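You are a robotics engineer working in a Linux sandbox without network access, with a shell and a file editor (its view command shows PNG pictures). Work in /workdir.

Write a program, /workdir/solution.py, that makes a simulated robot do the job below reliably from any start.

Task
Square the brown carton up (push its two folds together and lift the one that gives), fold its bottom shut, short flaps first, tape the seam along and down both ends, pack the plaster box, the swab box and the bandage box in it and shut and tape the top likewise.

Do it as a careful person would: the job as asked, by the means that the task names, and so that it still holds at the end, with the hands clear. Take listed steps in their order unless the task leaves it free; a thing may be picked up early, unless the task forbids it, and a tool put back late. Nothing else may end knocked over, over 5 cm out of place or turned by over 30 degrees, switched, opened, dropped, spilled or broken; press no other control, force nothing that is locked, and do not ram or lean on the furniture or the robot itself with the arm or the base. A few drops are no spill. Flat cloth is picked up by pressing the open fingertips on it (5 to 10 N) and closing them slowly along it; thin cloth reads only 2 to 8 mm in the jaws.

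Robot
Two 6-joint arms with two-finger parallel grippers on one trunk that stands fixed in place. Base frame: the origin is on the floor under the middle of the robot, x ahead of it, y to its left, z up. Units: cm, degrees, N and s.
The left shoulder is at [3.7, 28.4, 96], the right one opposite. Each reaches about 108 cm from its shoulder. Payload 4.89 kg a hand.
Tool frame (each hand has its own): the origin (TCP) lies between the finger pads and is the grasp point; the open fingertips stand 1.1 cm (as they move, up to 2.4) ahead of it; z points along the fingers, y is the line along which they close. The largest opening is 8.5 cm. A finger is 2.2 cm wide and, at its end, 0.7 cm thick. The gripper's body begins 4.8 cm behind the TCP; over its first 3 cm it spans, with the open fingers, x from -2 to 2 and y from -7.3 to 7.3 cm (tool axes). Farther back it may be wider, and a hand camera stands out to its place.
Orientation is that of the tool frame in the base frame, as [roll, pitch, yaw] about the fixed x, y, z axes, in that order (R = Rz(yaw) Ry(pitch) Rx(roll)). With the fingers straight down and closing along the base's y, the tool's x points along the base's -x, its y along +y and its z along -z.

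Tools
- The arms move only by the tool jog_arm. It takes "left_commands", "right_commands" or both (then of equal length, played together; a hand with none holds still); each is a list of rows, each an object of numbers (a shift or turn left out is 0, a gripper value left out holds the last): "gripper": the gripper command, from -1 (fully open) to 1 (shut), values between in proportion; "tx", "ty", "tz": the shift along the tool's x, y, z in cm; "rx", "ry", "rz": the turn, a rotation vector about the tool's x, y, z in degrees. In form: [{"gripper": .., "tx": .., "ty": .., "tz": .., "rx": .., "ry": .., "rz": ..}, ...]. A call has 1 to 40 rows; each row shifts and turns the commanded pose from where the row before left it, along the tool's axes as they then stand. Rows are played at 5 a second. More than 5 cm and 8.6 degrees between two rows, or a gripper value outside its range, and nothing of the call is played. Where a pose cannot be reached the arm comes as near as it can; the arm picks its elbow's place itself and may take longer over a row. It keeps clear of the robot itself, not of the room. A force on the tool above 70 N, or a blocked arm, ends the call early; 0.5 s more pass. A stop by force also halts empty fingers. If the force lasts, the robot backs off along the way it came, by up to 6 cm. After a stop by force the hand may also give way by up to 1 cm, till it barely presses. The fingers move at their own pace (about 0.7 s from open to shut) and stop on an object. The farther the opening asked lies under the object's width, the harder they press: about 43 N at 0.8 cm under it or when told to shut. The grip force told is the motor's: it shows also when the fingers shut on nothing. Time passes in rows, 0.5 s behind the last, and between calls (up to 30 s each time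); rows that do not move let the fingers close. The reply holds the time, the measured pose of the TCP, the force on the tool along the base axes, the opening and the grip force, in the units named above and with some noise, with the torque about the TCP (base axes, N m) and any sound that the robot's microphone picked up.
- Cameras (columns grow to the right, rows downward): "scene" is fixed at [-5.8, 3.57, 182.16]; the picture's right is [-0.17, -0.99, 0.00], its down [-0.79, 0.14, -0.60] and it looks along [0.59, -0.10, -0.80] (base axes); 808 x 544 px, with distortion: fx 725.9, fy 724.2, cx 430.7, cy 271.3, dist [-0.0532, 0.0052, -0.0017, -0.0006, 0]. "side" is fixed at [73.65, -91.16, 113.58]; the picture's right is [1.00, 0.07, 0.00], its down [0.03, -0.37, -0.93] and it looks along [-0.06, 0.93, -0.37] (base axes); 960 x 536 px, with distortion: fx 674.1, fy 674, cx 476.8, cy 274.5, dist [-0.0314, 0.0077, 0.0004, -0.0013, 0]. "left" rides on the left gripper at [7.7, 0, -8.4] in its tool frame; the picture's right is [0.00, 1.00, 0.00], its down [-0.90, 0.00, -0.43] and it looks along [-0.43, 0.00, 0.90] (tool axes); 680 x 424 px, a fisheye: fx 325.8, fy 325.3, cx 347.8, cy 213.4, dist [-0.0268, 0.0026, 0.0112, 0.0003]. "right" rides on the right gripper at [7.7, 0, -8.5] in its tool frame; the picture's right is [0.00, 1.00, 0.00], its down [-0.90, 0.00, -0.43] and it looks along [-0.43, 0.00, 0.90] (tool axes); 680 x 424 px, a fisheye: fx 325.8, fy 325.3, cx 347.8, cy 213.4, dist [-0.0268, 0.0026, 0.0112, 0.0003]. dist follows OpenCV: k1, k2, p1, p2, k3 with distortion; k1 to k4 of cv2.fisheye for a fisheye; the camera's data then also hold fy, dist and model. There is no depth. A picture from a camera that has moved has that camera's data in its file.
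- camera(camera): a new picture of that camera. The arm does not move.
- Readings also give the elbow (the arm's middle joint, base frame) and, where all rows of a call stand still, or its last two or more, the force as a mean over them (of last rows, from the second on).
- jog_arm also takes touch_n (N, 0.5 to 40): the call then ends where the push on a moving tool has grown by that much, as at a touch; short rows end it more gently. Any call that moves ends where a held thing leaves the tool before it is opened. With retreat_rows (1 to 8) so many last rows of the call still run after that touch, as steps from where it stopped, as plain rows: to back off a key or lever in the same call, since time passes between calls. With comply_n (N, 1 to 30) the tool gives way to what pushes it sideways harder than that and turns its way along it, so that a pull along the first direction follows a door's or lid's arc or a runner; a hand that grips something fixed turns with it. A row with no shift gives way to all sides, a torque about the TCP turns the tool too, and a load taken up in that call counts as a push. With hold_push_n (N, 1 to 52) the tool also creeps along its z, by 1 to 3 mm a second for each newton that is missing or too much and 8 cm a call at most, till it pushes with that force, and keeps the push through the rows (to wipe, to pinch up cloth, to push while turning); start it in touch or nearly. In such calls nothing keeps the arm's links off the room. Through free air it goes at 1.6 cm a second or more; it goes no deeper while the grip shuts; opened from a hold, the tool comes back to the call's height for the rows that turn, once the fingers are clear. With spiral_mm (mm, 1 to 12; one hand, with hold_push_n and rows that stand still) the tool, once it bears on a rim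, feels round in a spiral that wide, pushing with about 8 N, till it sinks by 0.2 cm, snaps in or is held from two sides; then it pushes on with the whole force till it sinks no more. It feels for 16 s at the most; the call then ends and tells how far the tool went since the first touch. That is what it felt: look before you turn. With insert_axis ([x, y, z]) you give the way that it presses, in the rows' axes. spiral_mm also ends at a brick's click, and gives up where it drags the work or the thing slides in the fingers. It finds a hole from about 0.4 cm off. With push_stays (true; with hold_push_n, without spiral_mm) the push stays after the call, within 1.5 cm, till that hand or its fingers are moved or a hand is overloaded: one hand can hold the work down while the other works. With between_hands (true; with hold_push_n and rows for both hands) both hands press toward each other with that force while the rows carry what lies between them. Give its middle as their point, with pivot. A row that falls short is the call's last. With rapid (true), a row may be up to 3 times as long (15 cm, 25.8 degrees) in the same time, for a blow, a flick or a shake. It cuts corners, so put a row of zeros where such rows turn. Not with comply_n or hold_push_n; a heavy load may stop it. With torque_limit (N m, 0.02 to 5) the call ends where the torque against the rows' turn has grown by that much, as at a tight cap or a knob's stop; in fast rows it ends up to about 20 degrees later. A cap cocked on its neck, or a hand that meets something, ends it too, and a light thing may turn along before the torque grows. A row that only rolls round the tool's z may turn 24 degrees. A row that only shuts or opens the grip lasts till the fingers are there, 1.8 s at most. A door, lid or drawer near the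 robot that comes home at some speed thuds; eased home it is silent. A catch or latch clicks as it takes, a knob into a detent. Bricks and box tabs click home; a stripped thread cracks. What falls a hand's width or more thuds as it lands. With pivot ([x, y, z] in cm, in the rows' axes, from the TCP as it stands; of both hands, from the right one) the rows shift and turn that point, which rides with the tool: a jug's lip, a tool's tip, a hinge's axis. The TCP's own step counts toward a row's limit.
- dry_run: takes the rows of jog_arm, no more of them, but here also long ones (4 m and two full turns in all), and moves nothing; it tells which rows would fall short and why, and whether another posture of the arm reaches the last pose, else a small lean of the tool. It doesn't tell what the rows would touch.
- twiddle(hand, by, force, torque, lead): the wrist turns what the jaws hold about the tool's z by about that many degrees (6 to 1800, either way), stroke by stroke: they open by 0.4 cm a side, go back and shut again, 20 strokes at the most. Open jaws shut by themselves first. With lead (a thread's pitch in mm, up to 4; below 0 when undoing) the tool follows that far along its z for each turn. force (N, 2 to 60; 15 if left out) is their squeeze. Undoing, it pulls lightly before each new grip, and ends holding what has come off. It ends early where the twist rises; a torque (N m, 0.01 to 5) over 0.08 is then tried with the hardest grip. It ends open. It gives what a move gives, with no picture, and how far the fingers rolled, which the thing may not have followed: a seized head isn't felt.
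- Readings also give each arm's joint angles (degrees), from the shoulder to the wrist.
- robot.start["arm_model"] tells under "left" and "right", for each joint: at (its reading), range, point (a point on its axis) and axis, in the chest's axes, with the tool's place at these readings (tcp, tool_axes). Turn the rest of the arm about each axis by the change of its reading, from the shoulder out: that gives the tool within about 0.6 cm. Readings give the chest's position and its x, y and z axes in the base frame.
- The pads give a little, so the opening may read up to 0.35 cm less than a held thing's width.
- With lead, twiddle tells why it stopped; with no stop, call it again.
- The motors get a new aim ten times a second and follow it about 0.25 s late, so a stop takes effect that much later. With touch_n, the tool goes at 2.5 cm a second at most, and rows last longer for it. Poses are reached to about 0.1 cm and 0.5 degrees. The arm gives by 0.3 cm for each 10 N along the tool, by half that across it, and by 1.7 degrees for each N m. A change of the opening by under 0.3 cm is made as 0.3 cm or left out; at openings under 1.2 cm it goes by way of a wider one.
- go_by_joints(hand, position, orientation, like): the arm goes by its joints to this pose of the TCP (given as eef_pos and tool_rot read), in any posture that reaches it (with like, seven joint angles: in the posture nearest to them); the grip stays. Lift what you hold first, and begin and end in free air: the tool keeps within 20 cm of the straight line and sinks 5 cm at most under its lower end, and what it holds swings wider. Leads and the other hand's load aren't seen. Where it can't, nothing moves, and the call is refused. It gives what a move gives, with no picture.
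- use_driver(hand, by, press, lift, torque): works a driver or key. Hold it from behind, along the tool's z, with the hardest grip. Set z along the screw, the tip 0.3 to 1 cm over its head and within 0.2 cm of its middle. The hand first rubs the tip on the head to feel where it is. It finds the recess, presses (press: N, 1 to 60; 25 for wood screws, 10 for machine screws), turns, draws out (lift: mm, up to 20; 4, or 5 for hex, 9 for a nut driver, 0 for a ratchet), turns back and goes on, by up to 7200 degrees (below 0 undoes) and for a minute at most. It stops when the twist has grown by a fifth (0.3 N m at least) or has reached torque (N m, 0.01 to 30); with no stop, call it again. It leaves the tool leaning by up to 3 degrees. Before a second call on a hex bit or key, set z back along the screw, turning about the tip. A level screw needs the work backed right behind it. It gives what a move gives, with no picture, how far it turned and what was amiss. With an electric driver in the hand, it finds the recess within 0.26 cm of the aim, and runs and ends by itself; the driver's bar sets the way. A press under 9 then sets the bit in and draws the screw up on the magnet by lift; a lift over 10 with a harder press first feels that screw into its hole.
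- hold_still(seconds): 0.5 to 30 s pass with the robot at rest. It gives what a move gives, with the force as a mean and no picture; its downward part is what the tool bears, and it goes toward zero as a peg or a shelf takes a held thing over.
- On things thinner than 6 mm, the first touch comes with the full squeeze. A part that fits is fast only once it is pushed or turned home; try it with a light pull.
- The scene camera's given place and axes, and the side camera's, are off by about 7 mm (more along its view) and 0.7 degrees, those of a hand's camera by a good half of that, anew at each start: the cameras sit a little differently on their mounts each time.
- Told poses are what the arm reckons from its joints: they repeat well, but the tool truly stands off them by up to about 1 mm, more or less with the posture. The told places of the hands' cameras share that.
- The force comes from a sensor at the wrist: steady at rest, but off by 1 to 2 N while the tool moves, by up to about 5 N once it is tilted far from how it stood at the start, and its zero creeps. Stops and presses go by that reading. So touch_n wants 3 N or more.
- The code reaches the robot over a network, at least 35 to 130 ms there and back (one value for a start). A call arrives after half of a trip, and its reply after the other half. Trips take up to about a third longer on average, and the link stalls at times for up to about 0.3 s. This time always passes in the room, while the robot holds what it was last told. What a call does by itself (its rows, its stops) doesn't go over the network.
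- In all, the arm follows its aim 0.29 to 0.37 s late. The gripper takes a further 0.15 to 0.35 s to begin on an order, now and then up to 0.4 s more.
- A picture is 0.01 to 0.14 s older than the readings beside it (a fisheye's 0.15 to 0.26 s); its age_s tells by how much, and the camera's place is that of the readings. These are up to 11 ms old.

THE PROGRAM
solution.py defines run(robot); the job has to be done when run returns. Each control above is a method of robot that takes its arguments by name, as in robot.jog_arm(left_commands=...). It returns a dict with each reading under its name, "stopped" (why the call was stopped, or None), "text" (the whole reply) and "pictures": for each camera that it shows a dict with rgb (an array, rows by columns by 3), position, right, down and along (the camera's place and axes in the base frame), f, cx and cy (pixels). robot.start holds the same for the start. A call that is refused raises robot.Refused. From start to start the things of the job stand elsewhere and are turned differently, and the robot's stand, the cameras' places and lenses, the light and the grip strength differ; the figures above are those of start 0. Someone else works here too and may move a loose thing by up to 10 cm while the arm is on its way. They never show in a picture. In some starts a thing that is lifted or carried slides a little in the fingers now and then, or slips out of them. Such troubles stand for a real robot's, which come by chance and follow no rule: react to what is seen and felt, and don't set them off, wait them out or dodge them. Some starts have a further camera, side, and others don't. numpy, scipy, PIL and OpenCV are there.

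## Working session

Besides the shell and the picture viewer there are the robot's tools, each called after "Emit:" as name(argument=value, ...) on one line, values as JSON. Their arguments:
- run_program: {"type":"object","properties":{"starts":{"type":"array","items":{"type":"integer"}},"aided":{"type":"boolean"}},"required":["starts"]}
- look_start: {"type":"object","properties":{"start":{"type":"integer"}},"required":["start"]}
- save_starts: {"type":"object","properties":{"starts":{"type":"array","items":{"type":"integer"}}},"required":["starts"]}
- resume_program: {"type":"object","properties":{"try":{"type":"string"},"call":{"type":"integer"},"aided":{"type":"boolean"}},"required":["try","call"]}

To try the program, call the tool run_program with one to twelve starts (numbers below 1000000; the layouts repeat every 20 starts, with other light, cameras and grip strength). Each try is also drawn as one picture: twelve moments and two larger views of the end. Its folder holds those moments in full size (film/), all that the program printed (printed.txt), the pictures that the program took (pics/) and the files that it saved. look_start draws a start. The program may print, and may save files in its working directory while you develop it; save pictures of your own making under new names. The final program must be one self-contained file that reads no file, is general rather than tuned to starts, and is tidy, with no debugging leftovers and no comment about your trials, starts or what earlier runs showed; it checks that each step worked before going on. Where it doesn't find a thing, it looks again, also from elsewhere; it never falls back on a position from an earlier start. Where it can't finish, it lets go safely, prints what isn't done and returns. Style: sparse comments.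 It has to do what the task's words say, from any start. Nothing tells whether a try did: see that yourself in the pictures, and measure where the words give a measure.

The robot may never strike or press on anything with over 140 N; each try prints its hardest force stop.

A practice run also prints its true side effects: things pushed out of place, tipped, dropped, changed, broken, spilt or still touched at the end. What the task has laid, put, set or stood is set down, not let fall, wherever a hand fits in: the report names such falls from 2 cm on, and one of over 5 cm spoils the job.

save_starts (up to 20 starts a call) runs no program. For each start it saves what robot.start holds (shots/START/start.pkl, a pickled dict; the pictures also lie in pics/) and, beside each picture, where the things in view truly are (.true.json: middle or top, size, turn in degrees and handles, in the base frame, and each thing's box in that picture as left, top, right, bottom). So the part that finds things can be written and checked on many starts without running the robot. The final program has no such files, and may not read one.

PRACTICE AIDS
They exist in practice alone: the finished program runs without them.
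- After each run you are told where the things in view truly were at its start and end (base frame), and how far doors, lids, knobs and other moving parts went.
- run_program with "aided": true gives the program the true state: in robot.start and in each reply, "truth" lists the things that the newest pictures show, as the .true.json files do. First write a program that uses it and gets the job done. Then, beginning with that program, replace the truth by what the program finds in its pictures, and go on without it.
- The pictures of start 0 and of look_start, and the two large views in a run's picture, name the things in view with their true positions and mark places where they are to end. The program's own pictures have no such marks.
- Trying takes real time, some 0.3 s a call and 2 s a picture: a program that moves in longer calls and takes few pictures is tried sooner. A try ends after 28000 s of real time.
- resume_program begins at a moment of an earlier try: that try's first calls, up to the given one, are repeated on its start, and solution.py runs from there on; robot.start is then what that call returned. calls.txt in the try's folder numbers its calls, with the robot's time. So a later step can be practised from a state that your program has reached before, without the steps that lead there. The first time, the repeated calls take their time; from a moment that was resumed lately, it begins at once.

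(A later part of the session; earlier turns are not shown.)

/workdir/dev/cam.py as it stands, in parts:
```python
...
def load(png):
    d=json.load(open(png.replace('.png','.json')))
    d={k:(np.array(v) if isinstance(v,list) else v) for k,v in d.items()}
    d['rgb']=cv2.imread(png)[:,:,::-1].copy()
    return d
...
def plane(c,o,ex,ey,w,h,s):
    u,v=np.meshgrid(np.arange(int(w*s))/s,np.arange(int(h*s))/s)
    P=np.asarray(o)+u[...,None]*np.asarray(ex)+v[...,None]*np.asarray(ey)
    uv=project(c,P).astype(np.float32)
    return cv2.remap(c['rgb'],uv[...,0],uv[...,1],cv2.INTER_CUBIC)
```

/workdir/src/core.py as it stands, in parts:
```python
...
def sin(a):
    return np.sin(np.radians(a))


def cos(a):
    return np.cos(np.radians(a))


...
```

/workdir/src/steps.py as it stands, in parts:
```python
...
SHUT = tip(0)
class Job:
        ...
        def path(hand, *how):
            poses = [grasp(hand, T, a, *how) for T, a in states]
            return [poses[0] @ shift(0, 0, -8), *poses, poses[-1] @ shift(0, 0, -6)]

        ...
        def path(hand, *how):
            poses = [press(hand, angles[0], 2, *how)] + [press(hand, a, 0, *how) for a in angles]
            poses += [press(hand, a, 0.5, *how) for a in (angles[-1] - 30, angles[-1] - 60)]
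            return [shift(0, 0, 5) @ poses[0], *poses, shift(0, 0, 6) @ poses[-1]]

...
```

```bash
cd /workdir; grep -E "^\[|STATE|carton" runs/016_start13/printed.txt | cut -c1-120
```

```text
[folded] t=89.9  []
    STATE backB=-2 backT=0 backW=93 frontB=-1 frontT=0 leftB=134 leftT=-0 leftW=87 rightB=129 rightT=-0 rightW=87
     brown carton [  2.55 -11.17  12.4 ] yaw 0.0 tilt 90
[let go] t=92.6  []
    STATE backB=-2 backT=0 backW=93 frontB=-1 frontT=0 leftB=81 leftT=-0 leftW=87 rightB=78 rightT=-0 rightW=87
     brown carton [  2.55 -11.17  12.4 ] yaw 0.0 tilt 90
[jam] t=100.6 stopped in row 11 (left hand): the force on the tool changed by as much as was asked; the commanded pose n
    STATE backB=12 backT=0 backW=90 frontB=13 frontT=0 leftB=81 leftT=-0 leftW=90 rightB=78 rightW=90
     brown carton [  2.55 -10.75  12.4 ] yaw -2.0 tilt 90
[folded] t=122.9  []
    STATE backB=1 backT=0 backW=93 frontB=2 frontT=0 leftB=136 leftT=-0 leftW=87 rightB=132 rightT=-0 rightW=87
     brown carton [  2.33 -10.82  12.4 ] yaw -1.0 tilt 90
[let go] t=125.6  []
    STATE backB=1 backT=0 backW=93 frontB=2 frontT=0 leftB=87 leftT=-0 leftW=87 rightB=86 rightT=-0 rightW=87
     brown carton [  2.33 -10.82  12.4 ] yaw -1.0 tilt 90
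[folded] t=143.4  []
    STATE backB=77 backT=-2 backW=91 frontB=87 frontT=4 leftB=90 leftT=-0 leftW=89 rightB=89 rightT=-0 rightW=89
     brown carton [  2.19 -11.81  12.4 ] yaw -5.0 tilt 90
[let go] t=146.2  []
    STATE backB=44 backT=-1 backW=91 frontB=50 frontT=2 leftB=88 leftT=-0 leftW=89 rightB=87 rightT=-0 rightW=89
     brown carton [  2.26 -11.6   12.4 ] yaw -5.0 tilt 90
[end] t=146.2  []
    STATE backB=44 backT=-1 backW=91 frontB=50 frontT=2 leftB=88 leftT=-0 leftW=89 rightB=87 rightT=-0 rightW=89
     brown carton [  2.26 -11.6   12.4 ] yaw -5.0 tilt 90
```

```bash
cd /workdir
cat > /tmp/g.py <<'E'
import sys; sys.path.insert(0,'dev')
from cam import *
from scipy.spatial.transform import Rotation as Rot
UP=np.array([0,0,1.]); u=np.array([1,-1,0])/2**.5; v=np.cross(UP,u); O=np.array([65,-7.1,72])
ims=[]
for f,tcp,th in(('010_start13/pics/011_side.png',(18.19,-.26,28.37),-75),('010_start13/pics/030_side.png',(.32,-.22,25.79),-75),('010_start13/pics/035_side.png',(15.21,-.19,21.1),-120),('011_start13/pics/049_side.png',(7,-8.7,24.24),-60)):
    c=load('runs/'+f); p=O+tcp[0]*u+tcp[1]*v+tcp[2]*UP; t=np.radians(th); A=np.cos(t)*u+np.sin(t)*UP; S=np.cross(-v,A)
    G=lambda a,s,n:p+(a+6)*A+(s+1.71)*S-(n-.2)*v
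    im=plane(c,G(-17,9,2.5),A,-S,35,17,22)
    im=(255*(im/255.)**.55).astype(np.uint8).copy()
    px=lambda a,s:(int((a+17)*22),int((9-s)*22))
    cv2.circle(im,px(14.15,-5.05),int(1.2*22),(0,255,0),1); cv2.circle(im,px(3.1,1.2),int(5.05*22),(0,255,0),1); cv2.circle(im,px(3.1,1.2),int(3.5*22),(0,255,0),1)
    ims.append(im)
cv2.imwrite('v/m.png',np.vstack([np.hstack(ims[:2]),np.hstack(ims[2:])])[:,:,::-1])
E
python3 /tmp/g.py; tail -3 runs/016_start13/calls.txt; ls runs/016_start13/pics | tail
```

```text
49 146.3 s camera
50 146.4 s camera
51 146.5 s camera
061_side.json
061_side.png
066_side.json
066_side.png
069_side.json
069_side.png
070_left.json
070_left.png
071_right.json
071_right.png
```

View /workdir/v/m.png

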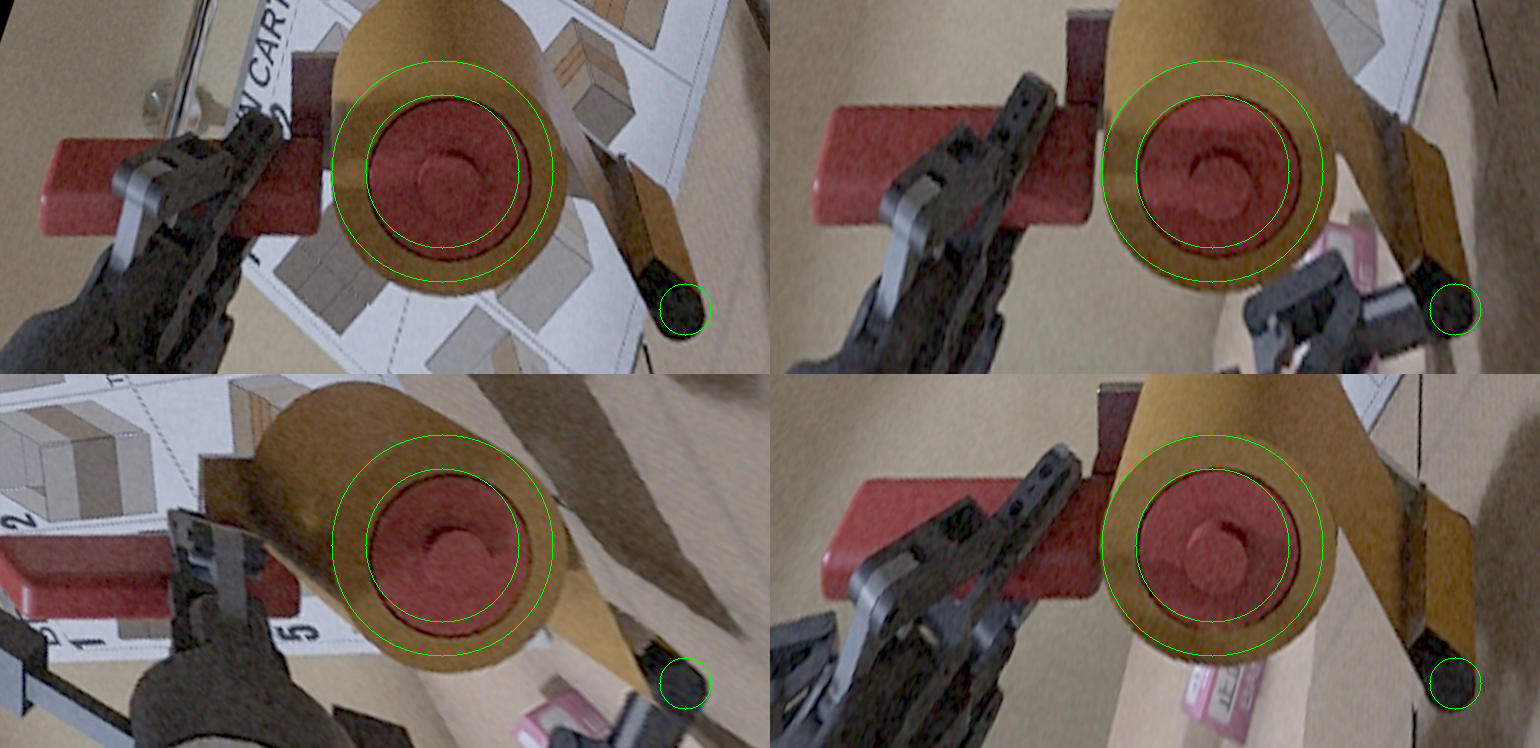

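```bash
cd /workdir && cat src/core.py
```

```text
"""Squares a flat carton up, shuts and tapes its bottom, packs three boxes and shuts and tapes its top."""
import itertools

import cv2
import numpy as np
from numpy.linalg import inv, norm
from scipy.spatial.transform import Rotation

X, Y, Z = np.eye(3)
HANDS = ('left', 'right')
SIGN = {'left': -1, 'right': 1}


class Failed(Exception):
    """A step did not work."""


# ---------------------------------------------------------------- geometry

def sin(a):
    return np.sin(np.radians(a))


def cos(a):
    return np.cos(np.radians(a))


def unit(v):
    return np.asarray(v, float) / norm(v)


def wrap(a, period=360):
    return (a + period / 2) % period - period / 2


def shift(*v):
    T = np.eye(4)
    T[:3, 3] = v[0] if len(v) == 1 else v
    return T


def spin(axis, angle=1.0):
    T = np.eye(4)
    T[:3, :3] = Rotation.from_rotvec(np.asarray(axis, float) * angle, degrees=True).as_matrix()
    return T


def turn_of(T):
    return Rotation.from_matrix(T[:3, :3]).as_rotvec(degrees=True)


def apply(T, points):
    return np.asarray(points, float) @ T[:3, :3].T + T[:3, 3]


def flat(x, y, z, yaw):
    return shift(x, y, z) @ spin(Z, yaw)


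def yaw_of(T):
    return np.degrees(np.arctan2(T[1, 0], T[0, 0]))


def tool(along, camera_side, at, point=(0, 0, 0)):
    """The hand's pose with its fingers `along` and its own `point` lying `at`."""
    z = unit(along)
    y = unit(np.cross(z, camera_side))
    T = np.eye(4)
    T[:3, :3] = np.column_stack([np.cross(y, z), y, z])
    T[:3, 3] = np.asarray(at, float) - T[:3, :3] @ point
    return T


def between(A, B, t):
    T = A @ spin(turn_of(inv(A) @ B), t)
    T[:3, 3] = A[:3, 3] + t * (B[:3, 3] - A[:3, 3])
    return T


def tip(gap):
    """How far the fingertips stand ahead of the TCP at this opening."""
    return np.sqrt(5.72 ** 2 - (gap / 2 - 0.55) ** 2) - 3.26


def block(T, size):
    return inv(T), np.asarray(size, float) / 2


def clearance(centres, radii, blocks):
    """For each pose, the least distance of its balls from the blocks."""
    least = np.full(len(centres), 50.0)
    for T, half in blocks:
        d = np.abs(apply(T, centres)) - half
        d = norm(np.maximum(d, 0), axis=-1) + np.minimum(d.max(-1), 0)
        least = np.minimum(least, (d - radii).min(1))
    return least


# ---------------------------------------------------------------- arms

UPPER, FORE, SIDE, WRIST, HAND = 42.5, 39.2, 13.4, 10.0, 24.2
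SHOULDER = {h: np.array([6.0, -42.0 * s, 96.0]) for h, s in SIGN.items()}
BEAM = block(shift(0, 0, 40), (32, 112, 80))
PALM = np.array([(0, 0, -14, 4), (8, 0, -10.2, 2.8), (-3.8, 0, -10.5, 2.3), (0, 0, -8, 3),
                 (0, 5.4, -8, 2), (0, -5.4, -8, 2)])
FINGERS = np.array([(0, y, z, r) for y in (-3.5, 0, 3.5) for z, r in ((0.5, 1.8), (-3.5, 2.4))])


class Posture:
    """An arm at each of some poses: joint angles, balls that enclose it, and its ease (1 good, 0 at a limit)."""

    def __init__(self, hand, poses, extra=()):
        poses = np.asarray(poses)
        s, x, z = SIGN[hand], poses[:, :3, 0], poses[:, :3, 2]
        wrist = poses[:, :3, 3] - HAND * z - SHOULDER[hand]
        radius = np.maximum(norm(wrist[:, :2], axis=1), SIDE + 0.1)
        pan = np.arctan2(wrist[:, 1], wrist[:, 0]) - s * np.arcsin(SIDE / radius)
        out = np.stack([np.cos(pan), np.sin(pan), 0 * pan], 1)
        across = np.cross(Z, out)
        bend = np.arccos(np.clip(s * (z * across).sum(1), -1, 1))
        pitch = np.arctan2(-(z * out).sum(1), -z[:, 2])
        link = np.cos(pitch)[:, None] * out - np.sin(pitch)[:, None] * Z
        end = wrist - WRIST * link - s * SIDE * across
        length = norm(end, axis=1)
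        elbow = np.arccos(np.clip((length ** 2 - UPPER ** 2 - FORE ** 2) / (2 * UPPER * FORE), -1, 1))
        lift = (np.arctan2((end * out).sum(1), end[:, 2])
                - np.arctan2(FORE * np.sin(elbow), UPPER + FORE * np.cos(elbow)))
        roll = s * np.arctan2((np.cross(-link, x) * z).sum(1), -(link * x).sum(1))
        q = np.degrees(np.stack([pan, lift, elbow, lift + elbow - pitch, bend, np.unwrap(roll)], 1))
        self.q = q
        self.ease = np.min([(UPPER + FORE - 0.3 - length) / 3, (radius - 22) / 8, (160 - q[:, 2]) / 12,
                            (268 - q[:, 3]) / 15, (q[:, 3] + 10) / 20, (80 - np.abs(q[:, 4] - 90)) / 15,
                            (172 - np.abs(q[:, 5])) / 10], 0)
        joint = UPPER * (np.sin(lift)[:, None] * out + np.cos(lift)[:, None] * Z)
        balls = [(s * 13.8 * across + joint * t, 6) for t in np.linspace(0.2, 1, 6)]
        balls += [(joint + (end - joint) * t, 5.8 - 1.3 * t) for t in np.linspace(0, 1, 8)]
        balls += [(end + s * SIDE * across * t, 4.6) for t in (0.5, 1)]
        balls += [(wrist + link * t, 4.6) for t in (-12.5, -5)] + [(wrist + z * t, 4.6) for t in (-2.5, 0, 5)]
        own = np.vstack([PALM, *extra])
        self.centres = np.concatenate([np.stack([c for c, _ in balls], 1) + SHOULDER[hand],
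                                       np.einsum('nij,kj->nki', poses[:, :3, :3], own[:, :3]) + poses[:, None, :3, 3]], 1)
        self.radii = np.concatenate([[r for _, r in balls], own[:, 3]])

    def room(self, blocks):
        return clearance(self.centres, self.radii, blocks)

    def apart(self, other):
        d = norm(self.centres[:, 6:, None] - other.centres[:, None, 6:], axis=-1)
        return (d - self.radii[6:, None] - other.radii[6:]).min((1, 2))

    def merit(self, blocks):
        return min(1.0, self.ease.min(), self.room(blocks).min() / 3)


def choose(options, blocks, extra=None, keep=12):
    """Of each hand's options (cost, poses, note) those that go best together; gives the merit and the notes."""
    ranked = []
    for hand, some in options.items():
        rated = []
        for cost, poses, note in some:
            posture = Posture(hand, poses, (extra or {}).get(hand, ()))
            rated.append((posture.merit(blocks), cost, posture, note))
        ranked.append(sorted(rated, key=lambda r: r[1] - r[0])[:keep])
    best = None
    for picks in itertools.product(*ranked):
        merit, cost = min(p[0] for p in picks), sum(p[1] for p in picks)
        if best and merit - cost <= best[0]:
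            continue
        if len(picks) == 2:
            merit = min(merit, (picks[0][2].apart(picks[1][2]).min() - 1) / 4)
        if not best or merit - cost > best[0]:
            best = merit - cost, merit, {h: p[3] for h, p in zip(options, picks)}
    return best[1:]


def swing(hand, A, B, n):
    """Poses from A to B that roll the wrist the way its joint allows."""
    axis = np.cross(A[:3, 2], B[:3, 2])
    tilt = axis / max(norm(axis), 1e-9) * np.degrees(np.arctan2(norm(axis), A[:3, 2] @ B[:3, 2]))
    roll = turn_of(inv(spin(tilt) @ A) @ B)[2]
    times = np.linspace(0, 1, n + 1)

    def path(by):
        poses = np.array([spin(tilt, t) @ A @ spin(Z, by * t) for t in times])
        poses[:, :3, 3] = A[:3, 3] + times[:, None] * (B[:3, 3] - A[:3, 3])
        return poses

    poses = path(roll)
    last = Posture(hand, poses).q[-1, 5]
    if abs(last) > 180:
        poses = path(roll - 360 * np.sign(last) * SIGN[hand])
    return list(poses[1:])


class Arms:
    def __init__(self, robot):
        self.robot = robot
        self.last = dict(robot.start)
        self.aim = {h: self.pose(h) for h in HANDS}
        self.load = {h: () for h in HANDS}

    def pose(self, hand):
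        T = shift(self.last[hand + '_eef_pos'])
        T[:3, :3] = Rotation.from_euler('xyz', self.last[hand + '_tool_rot'], degrees=True).as_matrix()
        return T

    def force(self, hand):
        return np.array(self.last[hand + '_ft_force'], float)

    def gap(self, hand):
        return self.last[hand + '_finger_gap']

    def settle(self, *hands):
        for h in hands or HANDS:
            self.aim[h] = self.pose(h)

    def move(self, paths, step=3.0, turn=7.0, gap=None, rest=0, **options):
        """Takes the hands through their poses together; gives the reason if the move was cut short."""
        paths = {h: [self.aim[h], *np.reshape(p, (-1, 4, 4))] for h, p in paths.items()}
        rows = {h: [] for h in paths}
        for k in range(1, max(map(len, paths.values()))):
            legs = {h: (p[min(k - 1, len(p) - 1)], p[min(k, len(p) - 1)]) for h, p in paths.items()}
            n = max(max(norm(B[:3, 3] - A[:3, 3]) / step, norm(turn_of(inv(A) @ B)) / turn) for A, B in legs.values())
            n = max(1, int(np.ceil(n - 1e-6)))
            for h, (A, B) in legs.items():
                rows[h] += [between(A, B, i / n) for i in range(1, n + 1)]
        for h in rows:
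            rows[h] += [rows[h][-1]] * rest
        for first in range(0, max(map(len, rows.values())), 40):
            commands = {}
            for h in rows:
                commands[h + '_commands'] = []
                for T in rows[h][first:first + 40]:
                    D, self.aim[h] = inv(self.aim[h]) @ T, T
                    row = dict(zip(('tx', 'ty', 'tz', 'rx', 'ry', 'rz'), map(float, [*D[:3, 3], *turn_of(D)])))
                    if gap is not None:
                        row['gripper'] = float(np.clip(1 - (gap[h] if isinstance(gap, dict) else gap) / 4.25, -1, 1))
                    commands[h + '_commands'].append(row)
            reply = self.robot.jog_arm(**commands, **options)
            self.last.update(reply)
            trouble = reply['stopped'] or ('out of reach' if 'out of reach' in reply['text'] else None)
            if trouble:
                self.settle(*rows)
                return trouble
        return None

    def go(self, paths, **how):
        trouble = self.move(paths, **how)
        if trouble:
            raise Failed(trouble)

    def grip(self, gap, *hands):
        self.move({h: self.aim[h] for h in hands}, gap=gap, rest=4)

    def back_off(self, by, *hands, **how):
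        self.settle(*hands)
        self.go({h: self.aim[h] @ shift(0, 0, -by) for h in hands}, **how)

    def route(self, start, goals, blocks):
        """The hands' paths through free air, by way of places high enough to clear the blocks and each other."""
        ends = {h: (start[h], goals.get(h, start[h])) for h in HANDS}
        best = None
        for rise, draw in ((0, 0), (6, 0), (12, 0), (12, 8), (20, 8), (20, 16), (30, 12), (30, 24)):
            paths = {}
            for h, (A, B) in ends.items():
                if h not in goals:
                    paths[h] = [A] * 18
                    continue
                top = max(A[2, 3], B[2, 3], min(A[2, 3], B[2, 3]) + rise) if rise else 0
                over = []
                for T in (A, B):
                    home = unit((SHOULDER[h] - T[:3, 3]) * (1, 1, 0)) * draw
                    over.append(shift(home + Z * max(0, top - T[2, 3])) @ T)
                paths[h] = ([between(A, over[0], t) for t in (0.3, 0.6, 1)] + swing(h, *over, 12)
                            + [between(over[1], B, t) for t in (0.4, 0.7, 1)])
            postures = {h: Posture(h, [ends[h][0], *paths[h]], (FINGERS, *self.load[h])) for h in HANDS}
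            measures = [(postures['left'].apart(postures['right']) - 1) / 4]
            for h in goals:
                measures += [postures[h].ease, postures[h].room(blocks) / 3]
            worst = min(m.min() - min(1, m[0], m[-1]) for m in measures) - rise / 300 - draw / 300
            if not best or worst > best[0]:
                best = worst, {h: paths[h] for h in goals}
        return best

    def travel(self, goals, blocks, gap=None, step=4.0):
        self.settle(*goals)
        worst, paths = self.route(self.aim, goals, blocks)
        stages = [paths]
        if len(goals) == 2 and worst < -0.3:
            for order in (HANDS, HANDS[::-1]):
                a = self.route(self.aim, {order[0]: goals[order[0]]}, blocks)
                b = self.route({**self.aim, order[0]: goals[order[0]]}, {order[1]: goals[order[1]]}, blocks)
                if min(a[0], b[0]) > worst:
                    worst, stages = min(a[0], b[0]), [a[1], b[1]]
        for paths in stages:
            moved = [k for k in range(18) if any(
                not np.allclose(p[k], p[k - 1] if k else self.aim[h], atol=1e-3) for h, p in paths.items())]
            self.go({h: [p[k] for k in moved or [0]] for h, p in paths.items()}, step=step, turn=8.3, gap=gap, rest=1)
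```

```bash
cd /workdir && cat src/steps.py src/dev.py src/t1.py src/t2.py; head -c 1500 src/lay.py; cat mk.sh; ls runs dev src
```

```text
# ---------------------------------------------------------------- the job

LONG, SHORT, DEEP, FLAP, BOARD = 22.0, 15.0, 9.6, 7.5, 0.35
TALL = DEEP / 2 + FLAP
SHUT = tip(0)


class Job:
    def __init__(self, robot):
        self.arms = Arms(robot)
        self.fixed = [BEAM]
        self.loose = {}

    def blocks(self, *but):
        return self.fixed + [b for name, b in self.loose.items() if name not in but]

    def plan(self, what, options, *but, **how):
        merit, notes = choose(options, self.blocks('carton', *but), **how)
        note('plan', what, round(merit, 2), notes)
        if merit < -0.2:
            raise Failed('no way for the arms to ' + what)
        return notes

    def travel(self, goals, **how):
        self.arms.travel(goals, self.blocks(), **how)

    def square(self, F):
        """Pushes the flat carton's folds together and lifts the right one; F lies under its lower long wall."""
        arc = ((0, -1.5, 0), (0, 0, 0), (0, 0.8, 0), (8, 0.8, 0), (15, 0.7, 0), (25, 0.4, 0), (35, 0.2, 0), (47, 0.2, 0), (60, 0.2, 0),
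               (70, 0.1, 0), (80, 0, 0), (86, 0, 0.1), (92, 0, 0.15), (98, 0, 0.15))

        def left(angle, squeeze, _):
            lean = np.interp(angle, (50, 86, 98), (8, 24, 30))
            at = (-11 + min(squeeze, 0) - np.interp(angle, (50, 86), (0, 0.25)), 0, max(BOARD, 2.2 * sin(lean) + 0.05))
            return F @ spin(Y, 0) @ tool((sin(lean), 0, -cos(lean)), -X, at, (-1.1, 0, tip(5)))

        def right(angle, squeeze, sink, side, toward):
            lean, angle = np.interp(angle, (30, 100), (18, 40)), max(angle, 2)
            at = (11 - squeeze + (SHORT - sink) * cos(angle), 0, BOARD + (SHORT - sink) * sin(angle))
            R = spin(X, toward) @ tool((-sin(lean), 0, -cos(lean)), side * X, (0, 0, 0))
            corner = (-1.1 * side, 0.7 * side * np.sign(toward), SHUT)
            return F @ shift(at) @ R @ shift(-np.array(corner))

        picks = self.plan('square the carton', {
            'left': [(0, [left(*a) for a in arc], ())],
            'right': [(toward / 200 + (side > 0) * 0.02, [right(*a, side, toward) for a in arc], (side, toward))
                      for side in (-1, 1) for toward in (0, 15, 25, 35)]})
        paths = {'left': [left(*a) for a in arc], 'right': [right(*a, *picks['right']) for a in arc]}
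        self.travel({h: shift(0, 0, 6) @ p[0] for h, p in paths.items()}, gap={'left': 5, 'right': 0})
        self.arms.go({h: p[0] for h, p in paths.items()}, step=1, rest=1)
        self.arms.go({h: p[1:3] for h, p in paths.items()}, step=0.3, rest=2)
        probe('pushed')
        self.arms.go({h: p[3:] for h, p in paths.items()}, step=1, rest=3)
        probe('raised', True)
        back = ((85, 0, 0), (70, 0, 0), (55, 0, 0), (45, -1, -1), (45, -2, -4))
        self.arms.go({'right': [right(*a, *picks['right']) for a in back],
                      'left': [left(*a) for a in back[:4]] + [shift(0, 0, 6) @ left(*back[4])]}, step=2)

    def stand_tube(self, F, angle, place):
        """Takes the lying tube by its short flaps, creases its corners well past square and stands it bottom up."""
        def grasp(hand, T, angle, tilt, side):
            s, up = SIGN[hand], np.array([cos(angle), 0, sin(angle)])
            at = s * (11 * X + BOARD / 2 * np.cross(Y, up)) - 10.1 * Y - up
            return T @ tool(cos(tilt) * Y - sin(tilt) * up, side * up, at)

        start = F @ shift(7.5 * cos(angle), 0, BOARD + 7.5 * sin(angle))
        high = place @ shift(0, -2, 17)
        states = [(start, angle), (shift(0, 0, 4) @ start, angle), (between(start, high, 0.6), 75), (high, 90)]
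        states += [(high @ spin(X, -t), 90) for t in (15, 30, 45)]
        states += [(high @ spin(X, -45), a) for a in (100, 110, 120, 131, 120, 110, 100, 90)]
        states += [(high @ spin(X, -t), 90) for t in (60, 75, 90)] + [(place @ shift(0, 0, TALL + 0.4) @ spin(X, -90), 90)]

        def path(hand, *how):
            poses = [grasp(hand, T, a, *how) for T, a in states]
            return [poses[0] @ shift(0, 0, -8), *poses, poses[-1] @ shift(0, 0, -6)]

        picks = self.plan('stand the tube up', {
            h: [(abs(tilt - 25) / 300 + (side < 0) * 0.05, path(h, tilt, side), (tilt, side))
                for tilt in (0, 10, 20, 30, 40, 50) for side in (1, -1)] for h in HANDS})
        paths = {h: path(h, *picks[h]) for h in HANDS}
        self.travel({h: p[0] for h, p in paths.items()}, gap=6)
        probe('before pinch', True, HANDS)
        self.arms.go({h: p[1] for h, p in paths.items()}, step=1.5, rest=1)
        self.arms.grip(0, *HANDS)
        probe('pinched', True)
        self.arms.go({h: p[2:12] for h, p in paths.items()}, step=2, turn=5, rest=3)
        probe('overbent', True)
        self.arms.go({h: p[12:-1] for h, p in paths.items()}, step=2, turn=5, rest=2)
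        probe('down', True)
        self.arms.grip(3, *HANDS)
        self.arms.go({h: p[-1] for h, p in paths.items()}, step=2)
        probe('free', True, HANDS)

    def fold_pair(self, C, long, angles, hold=0):
        """Each hand takes one of two facing flaps through the angles; C is the middle of the opening."""
        half, hinge = (SHORT / 2, 0) if long else (LONG / 2, -BOARD)

        def press(hand, angle, clear, out, lean, sideways, side):
            s = SIGN[hand]
            outward = out * Y if long else s * X
            up, face = cos(angle) * Z - sin(angle) * outward, sin(angle) * Z + cos(angle) * outward
            at = half * outward + hinge * Z + 5.3 * up + (BOARD + clear) * face
            lean = np.interp(angle, (105, 160), (lean, 6))
            along = -(Z + np.tan(np.radians(lean)) * outward + np.tan(np.radians(sideways)) * (s * X if long else -Y))
            R = tool(along, side * outward, (0, 0, 0))
            corners = apply(R, [(x, y, SHUT) for x in (-1.1, 1.1) for y in (-0.7, 0.7)])
            depth = corners @ face
            weights = np.exp((depth.min() - depth) / 0.3)
            point = weights @ corners / weights.sum()
            return C @ shift(at - point + face * (point @ face - depth.min())) @ R

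        def path(hand, *how):
            poses = [press(hand, angles[0], 2, *how)] + [press(hand, a, 0, *how) for a in angles]
            poses += [press(hand, a, 0.5, *how) for a in (angles[-1] - 30, angles[-1] - 60)]
            return [shift(0, 0, 5) @ poses[0], *poses, shift(0, 0, 6) @ poses[-1]]

        options = {}
        for h in HANDS:
            hows = itertools.product([-SIGN[h]], (25, 35), (0, 15, 30, 45), (1, -1))
            options[h] = [(how[1] / 500 + how[2] / 500, path(h, *how), how) for how in hows]
        picks = self.plan('fold the flaps', options, keep=16)
        paths = {h: path(h, *picks[h]) for h in HANDS}
        self.travel({h: p[0] for h, p in paths.items()}, gap=0)
        self.arms.go({h: p[1:-3] for h, p in paths.items()}, step=1, rest=2, touch_n=12)
        if hold:
            self.arms.last.update(self.arms.robot.hold_still(seconds=hold))
        probe('folded', True)
        self.arms.go({h: p[-3:] for h, p in paths.items()}, step=2, rest=2)
        probe('let go', True)


np.set_printoptions(precision=2, suppress=True, linewidth=200)
DEV = {}


def note(*a):
    print(*a)


def truth(rep):
    t = rep['truth']
    return {x['name']: x for x in (t.get('things', t) if isinstance(t, dict) else t)}


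def probe(what, look=False, cams=()):
    job = DEV['job']; a = job.arms; W = inv(DEV['W']); R = W[:3, :3]
    print(f"[{what}] t={a.last['time']}", a.last.get('stopped') or '', [l for l in a.last['text'].split('\n') if 'sound' in l or 'heard' in l])
    for h in HANDS:
        print('   ', h[0], apply(W, a.pose(h)[:3, 3]), 'e', R @ (a.pose(h) - a.aim[h])[:3, 3], 'F', np.round(R @ a.force(h), 1), 'T', R @ a.last[h + '_ft_torque'], 'g', a.gap(h), np.round(np.delete(a.last[h + '_joint angles'], 2)).astype(int))
    T = {}
    for c in ([DEV['cam']] if look else []) + list(cams):
        T.update(truth(a.robot.camera(camera=c)))
    if T:
        print('    STATE', ' '.join(sorted(f"{n[13:].replace(' flap', '').replace(' bottom', 'B').replace(' top', 'T').replace(' wall', 'W')}={t['now']:.0f}" for n, t in T.items() if 'now' in t)))
        for n in ('brown carton', 'red tape gun'):
            if n in T: print('    ', n, apply(W, T[n]['centre']), 'yaw', round(wrap(T[n]['yaw'] - yaw_of(DEV['W'])), 1), 'tilt', T[n]['tilt'])
    return T


def setup(robot, T0=None):
    job = DEV['job'] = Job(robot)
    T = T0 or truth(robot.start)
    c = T['brown carton']
    F = DEV['W'] = flat(*c['centre'][:2], 72, c['yaw'])
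    DEV['cam'] = 'side'
    job.fixed += [block(F @ shift(0, 11, -36), (160, 50, 72)), block(F @ shift(0, 42, 50), (300, 20, 300)),
                  block(F @ shift(7.5, 13.8, 0) @ spin(X, -24) @ shift(0, 2, 14.5), (46, 4, 29))]
    for n in ('plaster box', 'swab box', 'bandage box', 'red tape gun'):
        if n in T: job.loose[n] = block(flat(*T[n]['centre'], T[n]['yaw']), T[n]['size'])
    return job, F, T


def run(robot):
    job, F, T = setup(robot)
    job.loose['carton'] = block(F @ shift(7.5, 0, .6), (37, 24.6, 1.2))
    job.square(F)
    job.loose['carton'] = block(F @ shift(4.5, 0, 6.5), (32, 24.6, 13))
    place = F @ shift(3, -3, 0)
    job.stand_tube(F, 55, place)
    job.loose['carton'] = block(place @ shift(0, 0, TALL), (23, 16, 2 * TALL))
    C = place @ shift(0, 0, FLAP + DEEP)
    job.fold_pair(C, False, range(0, 136, 15))
    job.fold_pair(C, True, range(0, 91, 15))


def run(robot):
    job, F, T = setup(robot, LAY[13])
    place = F @ shift(2.6, -3.2, 0)
    job.loose['carton'] = block(place @ shift(0, 0, TALL), (23, 16, 2 * TALL))
    C = place @ shift(0, 0, FLAP + DEEP)
    for top in (135, 138.5, 142, 146):
        job.fold_pair(C, False, (45,60,75,90,105,120,top), 8)
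        try:
            job.fold_pair(C, True, range(0, 91, 15), 6); break
        except Failed as e:
            probe('jam', True)
            job.arms.settle()
            job.arms.go({h: [shift(F[:3,1]*-SIGN[h]*3)@job.arms.aim[h], shift(F[:3,1]*-SIGN[h]*3+Z*6)@job.arms.aim[h]] for h in HANDS})
    probe('end', False, HANDS)

LAY=[{'brown carton': {'centre': [72.1, -14.2, 72.2], 'yaw': -45.0, 'size': [22.0, 9.6, 0.4]}, 'plaster box': {'centre': [44.4, -0.7, 73.6], 'yaw': 177.0, 'size': [9.5, 5.5, 3.2]}, 'swab box': {'centre': [53.0, 6.9, 73.9], 'yaw': -32.0, 'size': [8.5, 5.5, 3.8]}, 'bandage box': {'centre': [67.6, 12.2, 73.8], 'yaw': -40.0, 'size': [8.0, 5.2, 3.6]}}, {'brown carton': {'centre': [52.7, -5.6, 72.2], 'yaw': -51.0, 'size': [22.0, 9.6, 0.4]}, 'plaster box': {'centre': [29.4, 8.2, 73.6], 'yaw': 31.0, 'size': [9.5, 5.5, 3.2]}, 'swab box': {'centre': [42.2, 13.5, 73.9], 'yaw': 50.0, 'size': [8.5, 5.5, 3.8]}, 'bandage box': {'centre': [49.4, 22.9, 73.8], 'yaw': 48.0, 'size': [8.0, 5.2, 3.6]}, 'red tape gun': {'centre': [95.4, -32.1, 74.9], 'yaw': 29.0, 'size': [30.7, 12.5, 5.8]}, 'carton leaflet': {'centre': [81.4, 2.8, 85.3], 'yaw': -43.0, 'size': [42.0, 19.3, 26.5]}}, {'brown carton': {'centre': [65.0, -7.1, 72.2], 'yaw': -45.0, 'size': [22.0, 9.6, 0.4]}, 'plaster box': {'centre': [43.1, 3.3, 73.6], 'yaw': -44.0, 'size': [9.5, 5.5, 3.2]}, 'swab box': {'centre': [52.0, 8.6, 73.9], 'yaw': 106.0, 'size': [8.5, 5.5, 3.8]}, 'bandage box': {'centre': [60.0, 17.1, 73.8], 'yaw': -28.0, 'size': [8.0, 5.2, 3.6]}}, {'brown carton': {'centre': [40.9, -14.1, 72.2], 'yaw': -99.0, 'size': [22.0, 9.6, 0.4]}, 'plaster box': {'centre': [31.5, 13.5, 73.6], 'yaw': -103.0, 'size': [9.5, 5.5, 3.2]}, 'swab box': {'centre': [41.6, 7.4, 73.9], 'yaw': -87.0, 'size': [8.5, 5.5, 3.8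]}, 'bandage box': {'centre': #!/bin/bash
cd /workdir; cat $(for n in "$@"; do echo src/$n.py; done) > solution.py
dev:
arm.py
base0.py
cam.py
e1.py
e2.py
e3.py
e4.py
fake.py
kin.py
mont.py
ortho.py
sim.py

runs:
002_start7
003_start2
004_start2
005_start2
006_start2
007_start2
008_start2
009_start2
010_start13
011_start13
012_start13
013_start13
014_start13
015_start13
016_start13

src:
core.py
dev.py
lay.py
steps.py
t1.py
t2.py
```

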